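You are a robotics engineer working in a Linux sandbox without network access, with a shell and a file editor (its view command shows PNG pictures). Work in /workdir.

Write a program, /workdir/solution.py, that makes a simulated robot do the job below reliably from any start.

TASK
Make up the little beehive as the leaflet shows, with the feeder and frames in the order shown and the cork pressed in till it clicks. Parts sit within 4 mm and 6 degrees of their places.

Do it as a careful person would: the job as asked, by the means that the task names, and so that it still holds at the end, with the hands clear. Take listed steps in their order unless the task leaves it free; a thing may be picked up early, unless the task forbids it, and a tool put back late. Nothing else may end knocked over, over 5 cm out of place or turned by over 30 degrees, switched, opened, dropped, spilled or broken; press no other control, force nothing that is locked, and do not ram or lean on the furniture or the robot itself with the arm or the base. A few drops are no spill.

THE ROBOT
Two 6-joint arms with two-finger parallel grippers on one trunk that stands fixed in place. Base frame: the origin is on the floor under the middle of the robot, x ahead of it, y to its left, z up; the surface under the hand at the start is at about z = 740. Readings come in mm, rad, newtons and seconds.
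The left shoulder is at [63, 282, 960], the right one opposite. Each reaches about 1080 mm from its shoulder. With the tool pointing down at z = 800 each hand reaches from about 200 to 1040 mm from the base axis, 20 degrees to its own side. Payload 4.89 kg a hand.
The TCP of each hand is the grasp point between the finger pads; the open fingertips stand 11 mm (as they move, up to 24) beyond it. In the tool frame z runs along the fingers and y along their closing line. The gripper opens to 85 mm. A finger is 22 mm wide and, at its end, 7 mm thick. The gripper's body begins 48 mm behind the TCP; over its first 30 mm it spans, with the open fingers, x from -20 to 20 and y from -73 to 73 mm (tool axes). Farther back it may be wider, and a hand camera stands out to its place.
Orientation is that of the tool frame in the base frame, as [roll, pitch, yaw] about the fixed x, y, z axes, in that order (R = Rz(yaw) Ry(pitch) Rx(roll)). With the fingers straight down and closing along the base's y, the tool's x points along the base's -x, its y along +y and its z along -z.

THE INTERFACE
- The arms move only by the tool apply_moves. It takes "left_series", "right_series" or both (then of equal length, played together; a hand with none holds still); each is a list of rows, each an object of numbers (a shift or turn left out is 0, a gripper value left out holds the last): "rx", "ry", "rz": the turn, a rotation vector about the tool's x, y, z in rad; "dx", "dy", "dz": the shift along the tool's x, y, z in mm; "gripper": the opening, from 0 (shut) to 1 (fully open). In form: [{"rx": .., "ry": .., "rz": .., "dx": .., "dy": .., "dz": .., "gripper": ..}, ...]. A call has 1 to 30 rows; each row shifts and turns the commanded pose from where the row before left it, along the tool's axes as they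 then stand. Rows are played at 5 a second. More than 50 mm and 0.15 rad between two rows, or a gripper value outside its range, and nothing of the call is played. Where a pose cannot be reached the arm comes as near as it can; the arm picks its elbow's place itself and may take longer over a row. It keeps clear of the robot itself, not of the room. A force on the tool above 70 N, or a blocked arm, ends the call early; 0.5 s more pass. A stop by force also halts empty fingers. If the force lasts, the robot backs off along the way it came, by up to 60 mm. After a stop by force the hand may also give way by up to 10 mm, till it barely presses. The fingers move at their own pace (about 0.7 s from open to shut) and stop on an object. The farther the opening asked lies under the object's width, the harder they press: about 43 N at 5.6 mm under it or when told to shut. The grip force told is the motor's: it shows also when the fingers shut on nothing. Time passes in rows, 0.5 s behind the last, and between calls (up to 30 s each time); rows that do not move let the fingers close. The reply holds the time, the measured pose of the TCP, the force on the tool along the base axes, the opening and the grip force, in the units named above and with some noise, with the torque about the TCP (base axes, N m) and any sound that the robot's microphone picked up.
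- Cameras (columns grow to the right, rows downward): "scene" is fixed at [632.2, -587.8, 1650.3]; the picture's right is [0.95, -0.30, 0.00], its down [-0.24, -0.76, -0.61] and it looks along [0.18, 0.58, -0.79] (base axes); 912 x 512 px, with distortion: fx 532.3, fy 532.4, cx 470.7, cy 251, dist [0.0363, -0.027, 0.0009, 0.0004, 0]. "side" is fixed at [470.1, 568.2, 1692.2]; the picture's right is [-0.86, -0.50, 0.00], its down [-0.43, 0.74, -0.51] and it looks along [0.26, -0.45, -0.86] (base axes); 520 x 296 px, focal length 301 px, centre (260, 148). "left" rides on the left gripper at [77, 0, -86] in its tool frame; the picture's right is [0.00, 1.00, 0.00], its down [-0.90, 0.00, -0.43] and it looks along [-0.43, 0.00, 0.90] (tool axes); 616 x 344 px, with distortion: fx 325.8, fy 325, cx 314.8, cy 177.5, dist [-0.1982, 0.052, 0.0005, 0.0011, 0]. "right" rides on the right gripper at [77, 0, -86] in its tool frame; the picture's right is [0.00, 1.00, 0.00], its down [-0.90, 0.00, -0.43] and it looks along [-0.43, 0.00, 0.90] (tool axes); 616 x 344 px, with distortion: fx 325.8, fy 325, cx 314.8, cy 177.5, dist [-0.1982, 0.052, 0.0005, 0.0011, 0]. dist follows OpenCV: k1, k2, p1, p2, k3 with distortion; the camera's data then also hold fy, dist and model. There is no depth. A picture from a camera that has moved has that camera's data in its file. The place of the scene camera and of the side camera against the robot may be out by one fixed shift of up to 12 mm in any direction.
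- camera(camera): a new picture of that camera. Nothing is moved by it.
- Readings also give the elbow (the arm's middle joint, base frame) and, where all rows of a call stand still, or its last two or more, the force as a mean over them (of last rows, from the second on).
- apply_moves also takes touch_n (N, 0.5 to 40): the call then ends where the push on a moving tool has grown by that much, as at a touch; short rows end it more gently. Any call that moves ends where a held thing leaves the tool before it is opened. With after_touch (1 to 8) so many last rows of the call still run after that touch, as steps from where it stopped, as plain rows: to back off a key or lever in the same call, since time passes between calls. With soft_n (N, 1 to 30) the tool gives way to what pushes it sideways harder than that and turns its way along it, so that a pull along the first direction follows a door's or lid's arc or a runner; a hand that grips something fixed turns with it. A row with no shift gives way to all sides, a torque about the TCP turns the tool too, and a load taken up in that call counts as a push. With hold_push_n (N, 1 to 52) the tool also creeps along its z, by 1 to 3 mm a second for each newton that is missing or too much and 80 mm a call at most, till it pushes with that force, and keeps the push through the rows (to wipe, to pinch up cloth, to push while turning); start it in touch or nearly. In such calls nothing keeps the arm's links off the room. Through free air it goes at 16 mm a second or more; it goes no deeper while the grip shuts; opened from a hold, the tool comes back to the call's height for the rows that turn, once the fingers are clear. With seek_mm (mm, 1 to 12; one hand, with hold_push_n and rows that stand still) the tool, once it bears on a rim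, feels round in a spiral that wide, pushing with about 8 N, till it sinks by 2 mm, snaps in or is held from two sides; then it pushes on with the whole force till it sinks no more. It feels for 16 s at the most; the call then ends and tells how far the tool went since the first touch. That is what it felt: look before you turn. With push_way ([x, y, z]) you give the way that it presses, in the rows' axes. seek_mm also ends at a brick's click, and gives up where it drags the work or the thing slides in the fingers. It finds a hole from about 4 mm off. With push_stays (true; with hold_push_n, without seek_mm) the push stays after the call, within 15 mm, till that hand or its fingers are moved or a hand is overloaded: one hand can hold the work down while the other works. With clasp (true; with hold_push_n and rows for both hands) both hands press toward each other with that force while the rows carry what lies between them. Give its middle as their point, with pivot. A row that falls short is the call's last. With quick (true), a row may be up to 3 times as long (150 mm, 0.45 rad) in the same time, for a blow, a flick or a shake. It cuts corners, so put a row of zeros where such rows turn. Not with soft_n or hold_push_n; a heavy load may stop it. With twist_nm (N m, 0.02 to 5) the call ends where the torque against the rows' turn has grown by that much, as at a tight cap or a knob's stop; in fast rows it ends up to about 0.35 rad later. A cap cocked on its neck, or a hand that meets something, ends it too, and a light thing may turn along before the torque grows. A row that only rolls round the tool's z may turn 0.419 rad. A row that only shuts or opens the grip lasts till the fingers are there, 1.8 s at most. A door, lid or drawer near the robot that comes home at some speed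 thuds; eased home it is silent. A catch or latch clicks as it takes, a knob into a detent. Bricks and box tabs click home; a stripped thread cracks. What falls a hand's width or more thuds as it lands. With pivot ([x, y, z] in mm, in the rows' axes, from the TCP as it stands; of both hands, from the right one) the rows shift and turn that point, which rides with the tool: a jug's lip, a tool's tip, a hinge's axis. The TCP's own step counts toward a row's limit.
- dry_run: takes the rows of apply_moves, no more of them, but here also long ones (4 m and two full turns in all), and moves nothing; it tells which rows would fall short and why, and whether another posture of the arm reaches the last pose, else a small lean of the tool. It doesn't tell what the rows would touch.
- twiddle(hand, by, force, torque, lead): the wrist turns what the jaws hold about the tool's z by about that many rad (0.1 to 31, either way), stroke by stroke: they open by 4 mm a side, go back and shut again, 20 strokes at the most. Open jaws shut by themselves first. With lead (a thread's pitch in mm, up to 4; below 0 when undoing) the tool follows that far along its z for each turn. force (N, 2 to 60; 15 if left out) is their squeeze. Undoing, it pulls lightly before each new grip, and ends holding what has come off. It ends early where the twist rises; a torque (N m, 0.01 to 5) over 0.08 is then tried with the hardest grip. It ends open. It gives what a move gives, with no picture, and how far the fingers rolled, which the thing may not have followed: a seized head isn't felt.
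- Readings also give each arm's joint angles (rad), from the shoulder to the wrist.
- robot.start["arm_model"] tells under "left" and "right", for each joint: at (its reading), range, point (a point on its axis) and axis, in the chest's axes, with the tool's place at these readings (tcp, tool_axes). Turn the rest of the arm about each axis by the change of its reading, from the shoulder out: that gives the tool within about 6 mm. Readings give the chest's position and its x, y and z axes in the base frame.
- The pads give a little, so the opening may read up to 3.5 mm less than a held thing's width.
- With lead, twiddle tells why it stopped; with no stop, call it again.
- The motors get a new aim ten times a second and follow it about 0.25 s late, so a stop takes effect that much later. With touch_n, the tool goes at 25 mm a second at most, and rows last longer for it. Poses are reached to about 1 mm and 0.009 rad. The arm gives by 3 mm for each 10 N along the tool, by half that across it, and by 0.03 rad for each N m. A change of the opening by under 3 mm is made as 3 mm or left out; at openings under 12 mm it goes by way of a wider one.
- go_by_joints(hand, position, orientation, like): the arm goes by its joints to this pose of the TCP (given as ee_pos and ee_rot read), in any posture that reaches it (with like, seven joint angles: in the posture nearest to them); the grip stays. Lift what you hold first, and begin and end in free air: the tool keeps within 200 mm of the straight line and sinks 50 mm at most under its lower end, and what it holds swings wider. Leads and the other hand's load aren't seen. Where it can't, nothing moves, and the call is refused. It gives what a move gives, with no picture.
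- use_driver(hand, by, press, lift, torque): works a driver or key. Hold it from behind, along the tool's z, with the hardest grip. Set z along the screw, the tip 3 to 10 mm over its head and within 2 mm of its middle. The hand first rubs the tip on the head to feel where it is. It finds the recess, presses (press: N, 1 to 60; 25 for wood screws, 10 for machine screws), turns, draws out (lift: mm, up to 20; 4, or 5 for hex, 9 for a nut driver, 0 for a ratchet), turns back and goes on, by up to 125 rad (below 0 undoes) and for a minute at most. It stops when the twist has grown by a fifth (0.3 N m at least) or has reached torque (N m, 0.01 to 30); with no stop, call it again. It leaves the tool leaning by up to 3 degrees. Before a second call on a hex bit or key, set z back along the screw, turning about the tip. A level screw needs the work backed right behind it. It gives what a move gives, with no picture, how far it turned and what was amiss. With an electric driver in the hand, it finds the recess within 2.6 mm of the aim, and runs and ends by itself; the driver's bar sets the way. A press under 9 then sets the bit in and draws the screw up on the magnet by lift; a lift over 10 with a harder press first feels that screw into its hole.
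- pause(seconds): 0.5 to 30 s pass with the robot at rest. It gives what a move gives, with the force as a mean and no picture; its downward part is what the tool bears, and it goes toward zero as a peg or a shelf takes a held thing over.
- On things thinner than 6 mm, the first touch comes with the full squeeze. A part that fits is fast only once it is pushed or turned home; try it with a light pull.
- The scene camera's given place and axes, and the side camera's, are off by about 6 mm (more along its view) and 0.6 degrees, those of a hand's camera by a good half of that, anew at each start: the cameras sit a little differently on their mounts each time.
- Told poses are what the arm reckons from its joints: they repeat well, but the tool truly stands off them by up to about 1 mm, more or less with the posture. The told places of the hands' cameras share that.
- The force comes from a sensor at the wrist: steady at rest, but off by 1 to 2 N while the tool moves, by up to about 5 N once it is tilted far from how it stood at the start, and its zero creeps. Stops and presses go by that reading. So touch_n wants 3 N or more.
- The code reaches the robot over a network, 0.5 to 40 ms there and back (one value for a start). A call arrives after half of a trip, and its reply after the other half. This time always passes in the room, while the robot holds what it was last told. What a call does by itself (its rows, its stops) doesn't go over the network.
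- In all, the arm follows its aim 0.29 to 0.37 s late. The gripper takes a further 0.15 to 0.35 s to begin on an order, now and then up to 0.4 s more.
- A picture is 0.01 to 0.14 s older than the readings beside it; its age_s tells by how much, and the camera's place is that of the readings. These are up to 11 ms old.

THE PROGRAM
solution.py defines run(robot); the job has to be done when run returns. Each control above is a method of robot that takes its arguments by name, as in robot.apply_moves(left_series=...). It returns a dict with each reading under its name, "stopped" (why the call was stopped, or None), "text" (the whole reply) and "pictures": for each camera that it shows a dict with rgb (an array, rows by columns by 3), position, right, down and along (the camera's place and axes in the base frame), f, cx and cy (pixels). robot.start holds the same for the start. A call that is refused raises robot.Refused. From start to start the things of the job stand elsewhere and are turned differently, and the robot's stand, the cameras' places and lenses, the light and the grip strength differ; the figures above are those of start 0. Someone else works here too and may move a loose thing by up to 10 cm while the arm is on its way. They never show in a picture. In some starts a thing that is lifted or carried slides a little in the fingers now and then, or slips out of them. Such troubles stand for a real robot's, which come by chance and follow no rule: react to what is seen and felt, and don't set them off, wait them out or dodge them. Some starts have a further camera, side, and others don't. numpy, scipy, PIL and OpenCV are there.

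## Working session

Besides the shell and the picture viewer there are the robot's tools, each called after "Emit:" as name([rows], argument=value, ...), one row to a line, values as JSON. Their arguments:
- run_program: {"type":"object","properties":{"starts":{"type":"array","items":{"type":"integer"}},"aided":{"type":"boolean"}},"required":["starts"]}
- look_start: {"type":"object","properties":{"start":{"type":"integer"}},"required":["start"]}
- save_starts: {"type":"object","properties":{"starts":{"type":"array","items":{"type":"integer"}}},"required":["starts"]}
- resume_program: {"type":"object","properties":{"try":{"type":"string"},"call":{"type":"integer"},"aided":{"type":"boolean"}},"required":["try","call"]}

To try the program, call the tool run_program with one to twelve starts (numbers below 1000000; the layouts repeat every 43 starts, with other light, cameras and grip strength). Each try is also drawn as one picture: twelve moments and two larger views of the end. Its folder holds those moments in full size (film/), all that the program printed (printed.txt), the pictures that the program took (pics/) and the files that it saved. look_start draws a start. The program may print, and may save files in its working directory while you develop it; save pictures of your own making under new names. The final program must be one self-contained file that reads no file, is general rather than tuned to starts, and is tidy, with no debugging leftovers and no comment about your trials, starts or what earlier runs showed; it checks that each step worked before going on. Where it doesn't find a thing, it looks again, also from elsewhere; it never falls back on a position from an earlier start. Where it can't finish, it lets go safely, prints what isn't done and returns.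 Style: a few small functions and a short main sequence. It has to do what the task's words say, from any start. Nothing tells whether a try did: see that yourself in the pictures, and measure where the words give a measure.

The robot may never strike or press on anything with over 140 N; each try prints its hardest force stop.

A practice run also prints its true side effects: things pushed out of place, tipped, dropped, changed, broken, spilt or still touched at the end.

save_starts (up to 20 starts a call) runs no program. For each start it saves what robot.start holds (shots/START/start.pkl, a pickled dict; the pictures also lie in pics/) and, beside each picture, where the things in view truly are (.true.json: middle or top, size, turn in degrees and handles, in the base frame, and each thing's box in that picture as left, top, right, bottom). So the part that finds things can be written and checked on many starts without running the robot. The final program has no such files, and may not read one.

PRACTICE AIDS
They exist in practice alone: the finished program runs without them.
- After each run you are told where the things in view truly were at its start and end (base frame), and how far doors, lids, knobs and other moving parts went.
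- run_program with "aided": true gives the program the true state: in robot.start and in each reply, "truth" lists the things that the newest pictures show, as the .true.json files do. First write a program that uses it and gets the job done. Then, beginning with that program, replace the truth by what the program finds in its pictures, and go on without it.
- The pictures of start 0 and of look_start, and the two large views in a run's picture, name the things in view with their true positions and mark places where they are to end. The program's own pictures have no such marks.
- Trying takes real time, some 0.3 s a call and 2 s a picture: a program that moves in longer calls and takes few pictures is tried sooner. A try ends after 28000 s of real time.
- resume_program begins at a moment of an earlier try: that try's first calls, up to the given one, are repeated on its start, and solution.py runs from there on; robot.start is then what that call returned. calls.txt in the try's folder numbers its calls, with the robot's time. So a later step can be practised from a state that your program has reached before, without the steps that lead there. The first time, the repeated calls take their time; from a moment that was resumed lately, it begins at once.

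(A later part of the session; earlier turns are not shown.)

```bash
cd /workdir && ls runs && nproc && free -g | head -2 && grep -n -i -E "left the|slip|thud|leav" runs/*/log.txt | cut -c1-260 | head -40
```

```text
002_start1
005_start0
006_start18
007_start18
008_start18
009_start0
009_start12
009_start19
009_start2
009_start26
009_start27
009_start36
009_start38
009_start41
009_start5
009_start60
009_start9
010_start18
011_start18
012_start14
012_start18
012_start3
013_start2
013_start4
013_start6
013_start7
014_start6
014_start9
015_start3
015_start7
2
               total        used        free      shared  buff/cache   available
Mem:               3           0           3           0           0           3
runs/013_start2/log.txt:20:[47 117s 165r]   stop right row 3 : the held thing left the tool; the commanded pose is now the measured one  [801.4, -109.9, 875.3] [0.5, 0.1, -0.2] 0.0
runs/013_start4/log.txt:115:[275 726s 2266r]   stop left row 12 : the held thing left the tool; the commanded pose is now the measured one  [722.8, 121.9, 838.0] [0.6, -0.9, -1.9] 0.0
runs/013_start4/log.txt:127:[313 834s 2546r]   stop left row 16 : the held thing left the tool; the commanded pose is now the measured one HEARD thud [744.5, 120.0, 954.5] [-0.1, -0.5, -1.2] 0.0
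runs/013_start7/log.txt:20:[47 121s 172r]   stop right row 8 : the held thing left the tool; the commanded pose is now the measured one HEARD thud [690.8, -200.8, 908.4] [0.3, -0.5, -0.3] 0.0
runs/013_start7/log.txt:44:[106 235s 339r]   stop left row 6 : the held thing left the tool; the commanded pose is now the measured one HEARD thud [544.6, 180.2, 981.0] [0.1, -0.3, -0.6] 0.0
runs/015_start3/log.txt:51:[106 235s 379r]    right  HEARD thud [661.0, -233.1, 1026.7] [-0.5, 0.1, -0.4] 34.0
runs/015_start3/log.txt:62:[158 360s 586r]    left  HEARD thud [580.3, -84.2, 1027.3] [-0.1, 0.0, 0.3] 34.0
runs/015_start3/log.txt:83:[244 572s 862r]    right  HEARD thud [582.8, -157.0, 967.2] [-0.6, -0.1, 0.0] 45.1
```

```bash
cd /workdir && cat ed.py rv.py t11.py t20.py t21.py t22.py; cat dev.py | head -80
```

```text
def sub(p,*pairs):
    p='/workdir/src/'+p; s=open(p).read()
    for a,b in pairs:
        assert a in s,(p,a)
        s=s.replace(a,b)
    open(p,'w').write(s)
def between(p,a,b,new):
    "replace from a up to (not including) b; b=None: to the end"
    p='/workdir/src/'+p; s=open(p).read(); i=s.index(a); j=s.index(b,i+1) if b else len(s)
    open(p,'w').write(s[:i]+new+s[j:])
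# rv.py RUNDIR scale cols n... : montage of recorded views with believed poses (state just before the view was used; 'a' suffix = state at next view)
from dev import *
SHN={'hive':FLOOR,'holder':HOLDER,'leaflet':LEAFLET,**{s.name:s.shape for s in STEPS}}
def runviews(run):
    return pickle.load(open(glob.glob(f'/workdir/runs/{run}*/views.pkl')[0],'rb'))
def mkview(d):
    l=Lens(); l.mount,l.cast,l.doubt=d['lens']; pic={**d['pic'],'rgb':cv2.imdecode(d['pic']['rgb'],1)}
    v=View(pic,l,d['tool'],d['opening']); v.hand=d['hand']; return v
_H={}
def mkthings(d):
    out=[]
    for n,T,hold in d['things']:
        if n=='hive':
            k=tuple((m,U.tobytes()) for m,U in d['built'])
            if k not in _H:
                h=Hive(); h.pose=np.eye(4)
                for m,U in d['built']: h.add(Thing(m,SHN[m],U))
                _H[k]=h
            t=copy(_H[k]); t.pose=T
        else:
            t=Thing(n,SHN[n],T); t.hold=hold
            if hold is not None: t.leeway=SLID
        out.append(t)
    return out
if __name__=='__main__':
    D=runviews(sys.argv[1]); sc=float(sys.argv[2]); ims=[]
    for a in sys.argv[4:]:
        n=int(a.rstrip('ar')); d=D[n]; e=D[min(n+1,len(D)-1)] if 'a' in a else d
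        th=mkthings(e)
        for t in th:
            if t.hold is not None and e['hand']==d['hand']: t.pose=d['tool']@inv(t.hold)
        im=draw(mkview(d),[] if 'r' in a else th,sc,'r' not in a); cv2.putText(im,f"{a} {d['hand']}",(5,20),0,.7,(0,255,255),2); ims.append(im)
    montage(ims,int(sys.argv[3]))
from t9 import *
def desc(j):
    T=j.source.pose@j.grasp.hold
    return f"{j.part.name.split()[-1]}:{j.hand[0]}{j.cost:.0f}/l{angle(T[:3,2],-UP):.0f}{'R' if j.grasp.rough else ''}"
for s in list(map(int,sys.argv[1:])) or range(43):
    t0=time.time(); th=scene(s); fl=[t for t in th if t.name=='hive floor'][0]; o=[]
    for t in th: t.failed=[]
    loose=[t for t in th if t.shape in GRASPS]
    area=cv2.convexHull(np.vstack([outline(t.shape,t.pose) for t in th if t.shape is not LEAFLET]))[:,0]
    for n,p in ORDER:
        part=[t for t in loose if t.name==n][0]
        goals=[fl.pose@pose(p,rz=a) for a in range(0,360,30 if part.shape is CORK else 180)]
        for k in range(5):
            j=next_job(part,goals,th,loose,area)
            if not j: o.append('FAIL:'+n); break
            t=next(iter(j.targets())); h,g=j.hand,j.grasp; j.part.hold=g.hold
            r1=route(h,tool_pose((380,540*SIDE[h],1120),0),j.source.pose@g.hold@BACK,j.source.opening(h,g)[0],th)
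            r2=route(h,shifted(j.source.pose@g.hold,j.source.rise*UP),shifted(t.pose@g.hold,t.rise*UP),g.width,j.source.others,j.part)
            j.part.pose=t.pose
            r3=route(h,t.pose@g.hold@BACK,tool_pose((380,540*SIDE[h],1120),0),t.opening(h,g)[0],th)
            if j.cost>4.5 or not j.final or not(r1 and r2 and r3): o.append(desc(j)+('' if j.final else f'>{t.pose[:3,3].round()}')+''.join(f' NOROUTE{i}' for i,r in enumerate((r1,r2,r3)) if not r))
            if j.final: break
        part.pose=goals[0]; loose.remove(part)
    print(s,f'{time.time()-t0:.0f}s',' '.join(o),flush=True)
from t9 import *
ims=[]
for s in map(int,sys.argv[1:]):
    th=scene(s); ims.append(topview(th,(780,0),520,0.7,str(s))[60:-60])
    print(s,[(t.name.split()[-1],t.middle.round().tolist(),t.t['tilt']) for t in th if t.name in('cork stopper','frame feeder','entrance bar')])
montage(ims,2)
from t9 import *
s=int(sys.argv[1]); name=sys.argv[2]; th=scene(s); fl=[t for t in th if t.name=='hive floor'][0]; loose=[t for t in th if t.shape in GRASPS]
for n,p in ORDER:
    part=[t for t in loose if t.name==n][0]
    if n==name: break
    part.pose=fl.pose@pose(p); loose.remove(part)
for o in [None]+sorted(loose,key=lambda o:norm(o.middle-part.middle))[1:4]+['all']:
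    src=Site(part.shape,part.pose,[t for t in th if t is not part and t is not o] if o!='all' else th[-1:])
    print(getattr(o,'name',o),src.rise,[(round(c,1),h,round(angle((part.pose@g.hold)[:3,2],-UP))) for c,h,g in picks(part,src,True)[:4]])
from t9 import *
s=int(sys.argv[1]); name=sys.argv[2]; th=scene(s); fl=[t for t in th if t.name=='hive floor'][0]; loose=[t for t in th if t.shape in GRASPS]
area=cv2.convexHull(np.vstack([outline(t.shape,t.pose) for t in th if t.shape is not LEAFLET]))[:,0]
for n,p in ORDER:
    part=[t for t in loose if t.name==n][0]
    if n==name: break
    part.pose=fl.pose@pose(p); loose.remove(part)
goals=[fl.pose@pose(p,rz=a) for a in range(0,360,30 if part.shape is CORK else 180)]
j=next_job(part,goals,th,loose,area)
if j:
    t=next(iter(j.targets())); h,g=j.hand,j.grasp; j.part.hold=g.hold
    _t=through
    def through(hand,stops,step=32,load=None):
        P=_t(hand,stops,step,load)
        if step==24:
            for k,T in enumerate(P):
                po=Posture(hand,T); r=room(hand,T,g.width,j.source.others); gp=gap(load.shape,T@inv(load.hold),j.source.others)
                if po.spare<=0 or min(r,gp)<4: print(k,len(P),T[:3,3].round(),'spare %.0f roll %.0f room %.1f gap %.1f'%(po.spare,po.roll,r,gp),po.fine); break
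        return P
    import dev; dev.through=through
    A=shifted(j.source.pose@g.hold,j.source.rise*UP);B=shifted(t.pose@g.hold,t.rise*UP); print(h,A[:3,3].round(),B[:3,3].round(),A[:3,2].round(2),B[:3,2].round(2),Posture(h,A).spare,Posture(h,A).roll,Posture(h,B).roll)
    print(bool(route(h,A,B,g.width,j.source.others,j.part)))
else:
    roof=[t for t in loose if 'roof' in t.name][0]; o=[t for t in th if t is not roof]
    print(picks(roof,Site(ROOF,roof.pose,o),True)[:3],len(spare_sites(ROOF,resting(ROOF),area,o)))
    print([(x.pose[:2,3].round().tolist(),[round(x.cost(h,GRASPS[ROOF][0]),1) for h in SIDE]) for x in spare_sites(ROOF,resting(ROOF),area,o)[::4]])
import pickle,sys,glob,time
for _f in sorted(glob.glob('/workdir/src/[a-y]_*.py')): exec(compile(open(_f).read(),_f,'exec'))
SH={'hive floor':(FLOOR,(0,-16.75,26)),'hive body':(BODY,(0,0,57.5)),'crown board':(CROWN,(0,0,11.5)),'hive roof':(ROOF,(0,0,42)),'entrance bar':(BAR,(0,0,8)),'cork stopper':(CORK,(0,0,13.3)),'honey frame':(HONEY,(0,0,-48.5)),'brood frame':(BROOD,(0,0,-48.5)),'frame feeder':(FEEDER,(0,0,-47.5)),'frame holder':(HOLDER,(0,0,53.5)),'hive leaflet':(LEAFLET,(0,96,132))}
RUN9=(0,2,5,9,12,19,26,27,36,38,41,60)
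def true_things(truth):
    truth=[dict(t,name='hive leaflet') if 'leaflet' in t['name'] else t for t in truth]
    out=[]
    for t in truth:
        if t['name'] in SH:
            s,c=SH[t['name']]; T=pose(t['centre'],rz=t['yaw'])@pose(-np.array(c))
            if ('frame' not in t['name'] or 'holder' in t['name']) and abs(T[2,3]-740)<3: T[2,3]=740
            th=Thing(t['name'],s,T); th.t=t; out.append(th)
    return out
def load9(s):
    D=pickle.load(open(f'/workdir/runs/009_start{s}/views.pkl','rb'))
    lens={h:Lens() for h in SIDE}
    V=[View(d['pic'],lens[d['hand']],d['tool'],d['opening']) for d in D]
    for v,d in zip(V,D): v.rgb=d['pic']['rgb']; v.hand=d['hand']
    return V,lens,list({(t['name'],tuple(t['centre'])):t for d in D for t in d['truth']}.values())
def draw(view,things,sc=2,mask=True):
    rgb=np.clip(np.exp(view.image)-25,0,255).astype(np.uint8)
    im=cv2.resize(rgb[:,:,::-1],None,fx=sc,fy=sc,interpolation=cv2.INTER_CUBIC)
    things=[t for t in things if t.pose is not None]
    for th in things:
        e=th.shape.seen_edges(apply(inv(th.pose),view.pose[:3,3])); P=apply(th.pose,e[:,0])
        P=P[view.shows(P,[o for o in things if o is not th])]
        for u in view.project(P): cv2.circle(im,tuple(((u+.5)*sc-.5).round().astype(int).tolist()),1 if sc>1.2 else 0,(255,0,255),-1)
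    if mask:
        c,_=cv2.findContours(cv2.resize((view.free<.5).astype(np.uint8),None,fx=sc,fy=sc),cv2.RETR_LIST,cv2.CHAIN_APPROX_SIMPLE); cv2.drawContours(im,c,-1,(0,255,0),1)
    return im
def montage(ims,cols,path='/workdir/pics/a.png'):
    ims=list(ims)
    while len(ims)%cols: ims.append(ims[0]*0)
    cv2.imwrite(path,np.vstack([np.hstack(ims[k:k+cols]) for k in range(0,len(ims),cols)]))
def tw(T):
    x=untwist(T); return np.r_[x[:3],np.degrees(x[3:])].round(2)
np.set_printoptions(suppress=True,linewidth=200)
def load9c(s):
    V,lens,tr=load9(s); cal,ps=pickle.load(open('/workdir/cal9.pkl','rb'))[s]
    for h in lens: lens[h].mount=cal[h]
    th=true_things(tr)
    for t in th:
        for n,T in ps:
            if n==t.name: t.pose=T
    return V,lens,th
from truth import truth
def layout(s):
    tr=truth(s)
    if not any(t['name']=='frame holder' for t in tr):
        b=[t for t in tr if t['name']=='brood frame']; c=np.mean([t['centre'] for t in b],0)
        tr.append(dict(name='frame holder',centre=[c[0],c[1],793.5],yaw=b[0]['yaw'],tilt=0))
    th=true_things(tr)
    for t in th:
        if t.t['tilt']:
            c=[pose(t.t['centre'],ry=sg*t.t['tilt'],rz=t.t['yaw']+k)@pose(-t.shape.middle) for k in(0,180) for sg in(1,)] if t.t['tilt']>45 else [pose(t.t['centre'],rx=sg*t.t['tilt'],rz=t.t['yaw'])@pose(-t.shape.middle) for sg in(1,-1)]
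            t.alt=c; t.pose=max(c,key=lambda T:gap(t.shape,T,[o for o in th if o is not t]))
    return th
COL={'pine':(120,190,230),'steel':(160,160,160),'red':(40,40,220),'green':(90,160,60),'white':(240,240,240),'grey':(170,170,170),'brown':(40,70,110),'yellow':(40,220,240),'comb':(40,140,160),'cork':(70,130,190),'black':(30,30,30)}
def topview(things,centre,half=260,sc=1.15,label=''):
    n=int(2*half*sc); im=np.full((n,n,3),70,np.uint8); px=lambda P:np.c_[(centre[1]+half-P[:,1])*sc,(centre[0]+half-P[:,0])*sc].astype(np.int32)
    S=[(apply(t.pose,s),c) for t in things for c,g in t.shape.solids.items() for s in g]
    for P,c in sorted(S,key=lambda x:x[0][:,2].max()):
        h=cv2.convexHull(px(P)); 
        if c!='black': cv2.fillConvexPoly(im,h,COL[c])
        cv2.polylines(im,[h],True,(255,0,255) if c=='black' else (0,0,0),1)
    cv2.putText(im,label,(5,22),0,.8,(0,255,255),2); return im
```

```bash
cd /workdir && cat t9.py; for r in 013_start2 013_start4 013_start7; do echo == $r; grep -n -B6 -A14 "left the tool" runs/$r/log.txt | cut -c1-230; done
```

```text
from dev import *
leaf=pickle.load(open('leaf.pkl','rb'))
def scene(s):
    th=layout(s); T=leaf[s].copy(); h=[t for t in th if t.name=='frame holder'][0]
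    T[0,3]=max(T[0,3],h.pose[0,3]+145)
    while gap(LEAFLET,T,th)<10: T[0,3]+=4
    if s in RUN9:
        L=[t for t in true_things(load9(s)[2]) if t.name=='hive leaflet']
        if L: T=L[0].pose
    if s in RUN9:
        f=[t for t in th if t.name=='frame feeder'][0]
        if f.t['tilt']:
            V,_,_=load9c(s); f.leeway=LOOSE; f.pose=best_fit(f,f.alt,V,[t for t in th if t is not f],LOOSE)[1]
    return th+[Thing('leaflet',LEAFLET,T)]
ORDER=[('entrance bar',(0,-75,23)),('hive body',(0,0,39)),('frame feeder',(-76,0,150)),('brood frame',(0,0,150)),('brood frame',(38,0,150)),('honey frame',(-38,0,150)),('honey frame',(76,0,150)),('crown board',(0,0,154)),('cork stopper',(0,0,165)),('hive roof',(0,0,154))]
def desc(plan,src):
    c,h,g,t=plan; T=src.pose@g.hold
    return f"{h[0]}{c:.0f}/l{angle(T[:3,2],-UP):.0f}{'R' if g.rough else ''}"
if __name__=='__main__':
  for s in list(map(int,sys.argv[1:])) or range(43):
    t0=time.time(); th=scene(s); fl=[t for t in th if t.name=='hive floor'][0]; done=[]; o=[]
    area=cv2.convexHull(np.vstack([outline(t.shape,t.pose) for t in th if t.shape is not LEAFLET]))[:,0]
    tool={h:tool_pose((380,540*SIDE[h],1120),0) for h in SIDE}
    for n,p in ORDER:
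        part=[t for t in th if t.name==n and t not in done][0]; others=[t for t in th if t is not part]
        goals=[Site(part.shape,fl.pose@pose(p,rz=a),others) for a in range(0,360,30 if part.shape is CORK else 180)]
        src=Site(part.shape,part.pose,others); plan=cheapest(src,goals,False); txt=''
        if plan[0]>14:
            ok=[(g.cost+src.cost(h,g),h,g) for g in GRASPS[part.shape] for h in SIDE if src.cost(h,g)<np.inf]
            txt=f'[{len(ok)} picks, direct {plan[0]:.0f}]'; k=0
            if ok:
              ok.sort(key=lambda x:x[0]); sites=spare_sites(part.shape,resting(part.shape),area,others); txt+=f'{len(sites)}sites'; hit=False
              for c1,h1,g1 in ok[:6]:
                for k,site in enumerate(sites[:1500]):
                  if site.cost(h1,g1)<6:
                    second=cheapest(site,goals,False)
                    if second[0]<12: hit=True; break
                if hit: txt+=desc((c1,h1,g1,0),src)+f'>#{k}{site.pose[:2,3].round()}>'; plan=second; src=site; break
        if plan[1]:
            c,h,g,t=plan; part.hold=g.hold
            r1=route(h,tool[h],src.pose@g.hold@pose((0,0,-BACK)),src.opening(h,g)[0],others+[Thing('',part.shape,src.pose)])
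            r2=route(h,shifted(src.pose@g.hold,src.rise*UP),shifted(t.pose@g.hold,t.rise*UP),g.width,others,part)
            txt+=desc(plan,src)+('' if r1 else ' NOROUTE1')+('' if r2 else ' NOROUTE2')
        else: txt+=f'FAIL(rise {src.rise},{goals[0].rise})'
        if not(plan[0]<4 and len(txt)<7): o.append(n.split()[-1 if 'frame' not in n or 'feeder' in n else 0]+':'+txt)
        part.pose=goals[0].pose; done.append(part)
    print(s,f'{time.time()-t0:.0f}s',' '.join(o),flush=True)
== 013_start2
14-[22 38s 71r]  spot cork 0.77 err[-0.7 -0.2  0.3] y20.3 t0.0/0
15-[33 87s 131r] surveyed [('hive', 'err[-0.4 -0.9  0. ] y0.4 t0.0/0'), ('holder', 'err[-0.5 -0.4  0.5] y0.1 t0.0/0')] [array([ 0.9, -0.8, -1.8,  0.2, -0.1, -0.1]), array([ 3.2, -4.7, -6.7,  0.2,  0. ,  0.3])]
16-[34 95s 138r] PICK entrance bar right final cost 2.0 lean 0 hold [-40.    0.   26.9   0.  180.    0. ] rise 24
17-[37 102s 146r]  refind entrance bar [12] 0.86 moved 0.6 err[-0.5  0.2 -0. ] y-0.4 t0.0/0
18-[39 107s 152r]  refind entrance bar [13] 0.86 moved 1.1 err[ 0.  -0.7 -0. ] y-0.4 t0.0/0
19-[46 116s 164r]  load [14] 0.72 d [ 0.4  1.5 -0.  -0.  -0.   0.4] err[-0.  -0.9  0.1] y0.2 t0.1/0 w 14.0
20:[47 117s 165r]   stop right row 3 : the held thing left the tool; the commanded pose is now the measured one  [801.4, -109.9, 875.3] [0.5, 0.1, -0.2] 0.0
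21-[47 117s 165r] STUCK the arm was stopped on its way score 0.72 in ['advance', 'seat', 'carry', 'travel']
22-[50 126s 173r] SURVEY
23-[67 151s 207r]  spot entrance bar 0.82 err[-1.  -0.5 -0. ] y0.4 t0.0/0
24-[67 151s 207r] surveyed [('hive', 'err[-0.3 -1.1  0. ] y0.4 t0.0/0'), ('holder', 'err[-0.4 -0.3  0.5] y0.2 t0.0/0')] [array([ 0.9, -0.8, -1.8,  0.2, -0.1, -0.1]), array([ 3.2, -4.7, -6.7,  0.2,  0. ,  0.3])]
25-[67 151s 208r] PICK entrance bar right final cost 2.3 lean 8 hold [ -36.6    0.    28.2   -0.  -172.    -0. ] rise 24
26-[70 159s 217r]  refind entrance bar [23] 0.87 moved 0.3 err[-1.1 -0.8  0. ] y0.4 t0.0/0
27-[72 164s 224r]  refind entrance bar [24] 0.85 moved 0.1 err[-1.  -0.8  0. ] y0.4 t0.0/0
28-[79 174s 238r]  load [25] 0.69 d [0.2 1.  0.  0.  0.  0.4] err[-0.7 -1.  -0.6] y-0.0 t0.1/0 w 14.0
29-[81 179s 249r]  load [26] 0.75 d [ 0.4 -0.6 -0.  -0.  -0.  -0.5] err[-1.1  0.3 -0.3] y-0.0 t0.4/0 w 14.0
30-[81 179s 249r]  refind hive [26] 0.75 moved 0.5 err[-0.8 -0.9  0. ] y0.5 t0.0/0
31-[83 184s 257r]  load [27] 0.76 d [-0.4 -0.4  0.   0.   0.  -0.1] err[-0.5  0.1  0.1] y0.6 t0.3/0 w 14.0
32-[83 184s 257r]  refind hive [27] 0.72 moved 0.4 err[-0.7 -1.3  0. ] y0.3 t0.0/0
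33-[87 191s 272r]   stop right row 12 : touch  [606.7, -31.3, 791.7] [0.7, -0.2, 0.9] 14.0
34-[87 191s 272r]  down [ 0.5  0.5  0.9 -0.1 -0.1  0.2]
== 013_start4
109-[256 652s 2105r]  down [ 0.3  0.5 -3.2  0.2 -0.1  0. ]
110-[260 693s 2221r] PICK cork left aside cost 4.3 lean 0 hold [   0.    -0.    37.9 -109.6 -142.8   -0. ] rise 24
111-[263 699s 2227r]  refind cork [72] 0.77 moved 5.1 err[-1.3 -0.1  0.3] y54.3 t0.0/0
112-[265 705s 2236r]  refind cork [73] 0.73 moved 0.2 err[-1.2 -0.3  0.3] y53.9 t0.0/0
113-[272 715s 2246r]  load [74] 0.62 d [ 10.4   0.6   1.8  -0.4 -26.8  -0.4] err[-0.3  0.5  1.3] y55.9 t26.8/0 w 32.0
114-[274 720s 2256r]  load [75] 0.54 d [-0.7 -0.2 -0.  -0.  -0.   0.3] err[-0.2  0.3  0.1] y50.9 t0.2/27 w 32.0
115:[275 726s 2266r]   stop left row 12 : the held thing left the tool; the commanded pose is now the measured one  [722.8, 121.9, 838.0] [0.6, -0.9, -1.9] 0.0
116-[275 726s 2266r] STUCK something was in the way score 0.54 in ['do_step', 'advance', 'set_aside', 'creep']
117-[278 735s 2278r] SURVEY
118-[295 761s 2320r]  spot cork 0.77 err[-0.7 -0.3  0.3] y-54.6 t0.0/0
119-[295 761s 2320r] surveyed [('hive', 'err[ 0.5 -0.7  0.1] y0.4 t0.0/0'), ('holder', 'err[-0.9 -0.4  0.5] y-0.3 t0.0/0')] [array([-0.7,  3. , -4.1, -0.1, -0. ,  0.2]), array([ 3.7, -0.7,  6.4,  0.2, -0.1, -0.2])]
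120-[296 795s 2479r] PICK cork left aside cost 4.4 lean 0 hold [ -0.    0.   37.9   0.  180.    0. ] rise 24
121-[299 802s 2488r]  refind cork [84] 0.76 moved 0.6 err[-1.2 -0.6  0.3] y-55.5 t0.0/0
122-[301 808s 2496r]  refind cork [85] 0.75 moved 0.4 err[-1.4 -0.4  0.3] y-55.4 t0.0/0
123-[308 818s 2511r]  load [86] 0.58 d [ 0.   0.8  0.  -0.   0.   0.2] err[-1.7  0.4 -0. ] y-55.6 t0.0/0 w 31.3
124-[310 821s 2517r]  load [87] 0.7 d [ 10.1  -1.    1.1  -1.  -27.3  -0.3] err[-0.2  0.1  1.1] y-55.1 t27.3/0 w 31.3
125-[311 828s 2533r]   stop left row 18 : touch  [748.5, 115.5, 797.1] [-1.6, -0.6, 0.8] 31.3
126-[311 828s 2533r] STUCK something was in the way score 0.7 in ['do_step', 'advance', 'set_aside', 'creep']
127:[313 834s 2546r]   stop left row 16 : the held thing left the tool; the commanded pose is now the measured one HEARD thud [744.5, 120.0, 954.5] [-0.1, -0.5, -1.2] 0.0
128-[313 834s 2546r] STUCK the arm was stopped on its way score 0.7 in ['recover', 'set_aside', 'carry', 'travel']
129-[313 834s 2546r] Traceback (most recent call last):
130-  File "solution.py", line 1371, in do_step
131-    if advance(bench, step):
132-       ~~~~~~~^^^^^^^^^^^^^
133-  File "solution.py", line 1358, in advance
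134-    set_aside(bench, hand, job.grasp, job.targets())
135-    ~~~~~~~~~^^^^^^^^^^^^^^^^^^^^^^^^^^^^^^^^^^^^^^^
136-  File "solution.py", line 1234, in set_aside
137-    hand.creep([*down[1:-1], shifted(site.pose, 8 * UP) @ hand.load.hold])
138-    ~~~~~~~~~~^^^^^^^^^^^^^^^^^^^^^^^^^^^^^^^^^^^^^^^^^^^^^^^^^^^^^^^^^^^^
139-  File "solution.py", line 980, in creep
140-    check(self.move(stops, 10, touch_n=touch), "something was in the way")
141-    ~~~~~^^^^^^^^^^^^^^^^^^^^^^^^^^^^^^^^^^^^^^^^^^^^^^^^^^^^^^^^^^^^^^^^^
== 013_start7
14-[22 40s 79r]  spot cork 0.6 err[-0.1  1.   0.3] y-87.2 t0.0/0
15-[33 89s 136r] surveyed [('hive', 'err[-0.7  0.2 -0. ] y0.2 t0.0/0'), ('holder', 'err[-0.4 -0.2  0.5] y-0.0 t0.0/0')] [array([-1.6, -0.8, -3.6, -0.3,  0.4,  0.2]), array([-1.5, -0. , -3.5,  0. , -0.4,  0.1])]
16-[34 97s 142r] PICK entrance bar right final cost 2.0 lean 0 hold [-40.    0.   26.9   0.  180.    0. ] rise 24
17-[37 103s 149r]  refind entrance bar [12] 0.89 moved 1.0 err[-0.3  0.7  0. ] y0.3 t0.0/0
18-[39 109s 155r]  refind entrance bar [13] 0.87 moved 0.6 err[-0.3  1.3  0. ] y0.3 t0.0/0
19-[46 119s 168r]  load [14] 0.75 d [ 1.2  0.3 -0.   0.  -0.  -0.1] err[-1.  -0.5 -0.1] y0.4 t0.1/0 w 14.1
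20:[47 121s 172r]   stop right row 8 : the held thing left the tool; the commanded pose is now the measured one HEARD thud [690.8, -200.8, 908.4] [0.3, -0.5, -0.3] 0.0
21-[47 121s 172r] STUCK the arm was stopped on its way score 0.75 in ['advance', 'seat', 'carry', 'travel']
22-[50 129s 182r] SURVEY
23-[67 154s 217r]  spot entrance bar 0.86 err[-0.1 -0.9  0. ] y-0.1 t0.0/0
24-[67 154s 217r] surveyed [('hive', 'err[-0.8 -0.2 -0. ] y0.2 t0.0/0'), ('holder', 'err[-0.4 -0.1  0.5] y0.0 t0.0/0')] [array([-1.6, -0.8, -3.6, -0.3,  0.4,  0.2]), array([-1.5, -0. , -3.5,  0. , -0.4,  0.1])]
25-[67 154s 218r] PICK entrance bar right final cost 2.8 lean 8 hold [ -36.6    0.    28.2   -0.  -172.    -0. ] rise 24
26-[70 162s 228r]  refind entrance bar [23] 0.9 moved 0.6 err[-0.5 -0.4  0. ] y-0.1 t0.0/0
27-[72 168s 237r]  refind entrance bar [24] 0.85 moved 0.3 err[-0.2 -0.3  0. ] y-0.1 t0.0/0
28-[79 177s 251r]  load [25] 0.74 d [-0.3  0.6 -0.  -0.  -0.   0.2] err[-0.3 -0.4  0.7] y-0.4 t0.0/0 w 14.1
29-[81 180s 257r]  load [26] 0.75 d [ 1.  -0.4  0.   0.   0.  -0.1] err[-0.7 -0.6  0.3] y-0.2 t0.0/0 w 14.1
30-[81 180s 257r]  refind hive [26] 0.75 moved 0.6 err[-1.   0.3 -0. ] y0.2 t0.0/0
31-[83 185s 265r]  load [27] 0.76 d [-0.6 -0.1 -0.  -0.   0.   0.2] err[0.4 0.2 0.6] y-0.4 t0.1/0 w 14.1
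32-[83 185s 265r]  refind hive [27] 0.65 moved 0.3 err[-0.8  0.3 -0.1] y0.2 t0.0/0
33-[85 189s 273r]   stop right row 12 : touch  [680.1, -195.0, 792.4] [-0.8, -0.8, 0.4] 14.1
34-[85 189s 273r]  down [0.1 0.8 1.1 0.1 0.  0.3]
--
38-[92 205s 297r] VERIFY entrance bar True 0.84 [ 1.5  0.2 -0.   0.   0.   0.2] err[ 0.5  1.  -1. ] y0.4 t0.0/0
39-[92 205s 297r] ADDED entrance bar [  1.5 -75.3  23.    0.    0.    0.2]
40-[93 210s 305r] PICK body left final cost 0.4 lean 0 hold [ -0.   75.  107.4   0.  180.    0. ] rise 24
41-[96 216s 313r]  refind body [31] 0.73 moved 0.9 err[ 0.8 -0.4  0.5] y0.3 t0.0/0
42-[98 223s 321r]  refind body [32] 0.66 moved 0.9 err[ 1.6 -0.2  0.5] y0.3 t0.0/0
43-[105 233s 336r]  load [33] 0.7 d [ 0.5 -1.1  0.  -0.1 -0.  -0.2] err[ 1.4 -0.5  0.3] y0.5 t0.1/0 w 14.1
44:[106 235s 339r]   stop left row 6 : the held thing left the tool; the commanded pose is now the measured one HEARD thud [544.6, 180.2, 981.0] [0.1, -0.3, -0.6] 0.0
45-[106 235s 339r] STUCK the arm was stopped on its way score 0.7 in ['advance', 'seat', 'carry', 'travel']
46-[109 243s 350r] SURVEY
47-[127 270s 392r]  spot body 0.05 err[ 832.3 -438.8  814.2] y-63.1 t0.3/90
48-[127 270s 392r] STUCK not found: body score 0.05 in ['run', 'run', 'do_step', 'survey']
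49-[128 278s 403r] SURVEY
50-[145 304s 448r]  spot body 0 None
51-[145 304s 448r] STUCK not found: body score 0 in ['run', 'run', 'do_step', 'survey']
52-[145 304s 448r] Traceback (most recent call last):
53-  File "solution.py", line 1451, in run
54-    try: _run(_Robot(robot))
55-         ~~~~^^^^^^^^^^^^^^^
56-  File "solution.py", line 1383, in run
57-    do_step(bench, left[0])
58-    ~~~~~~~^^^^^^^^^^^^^^^^
```

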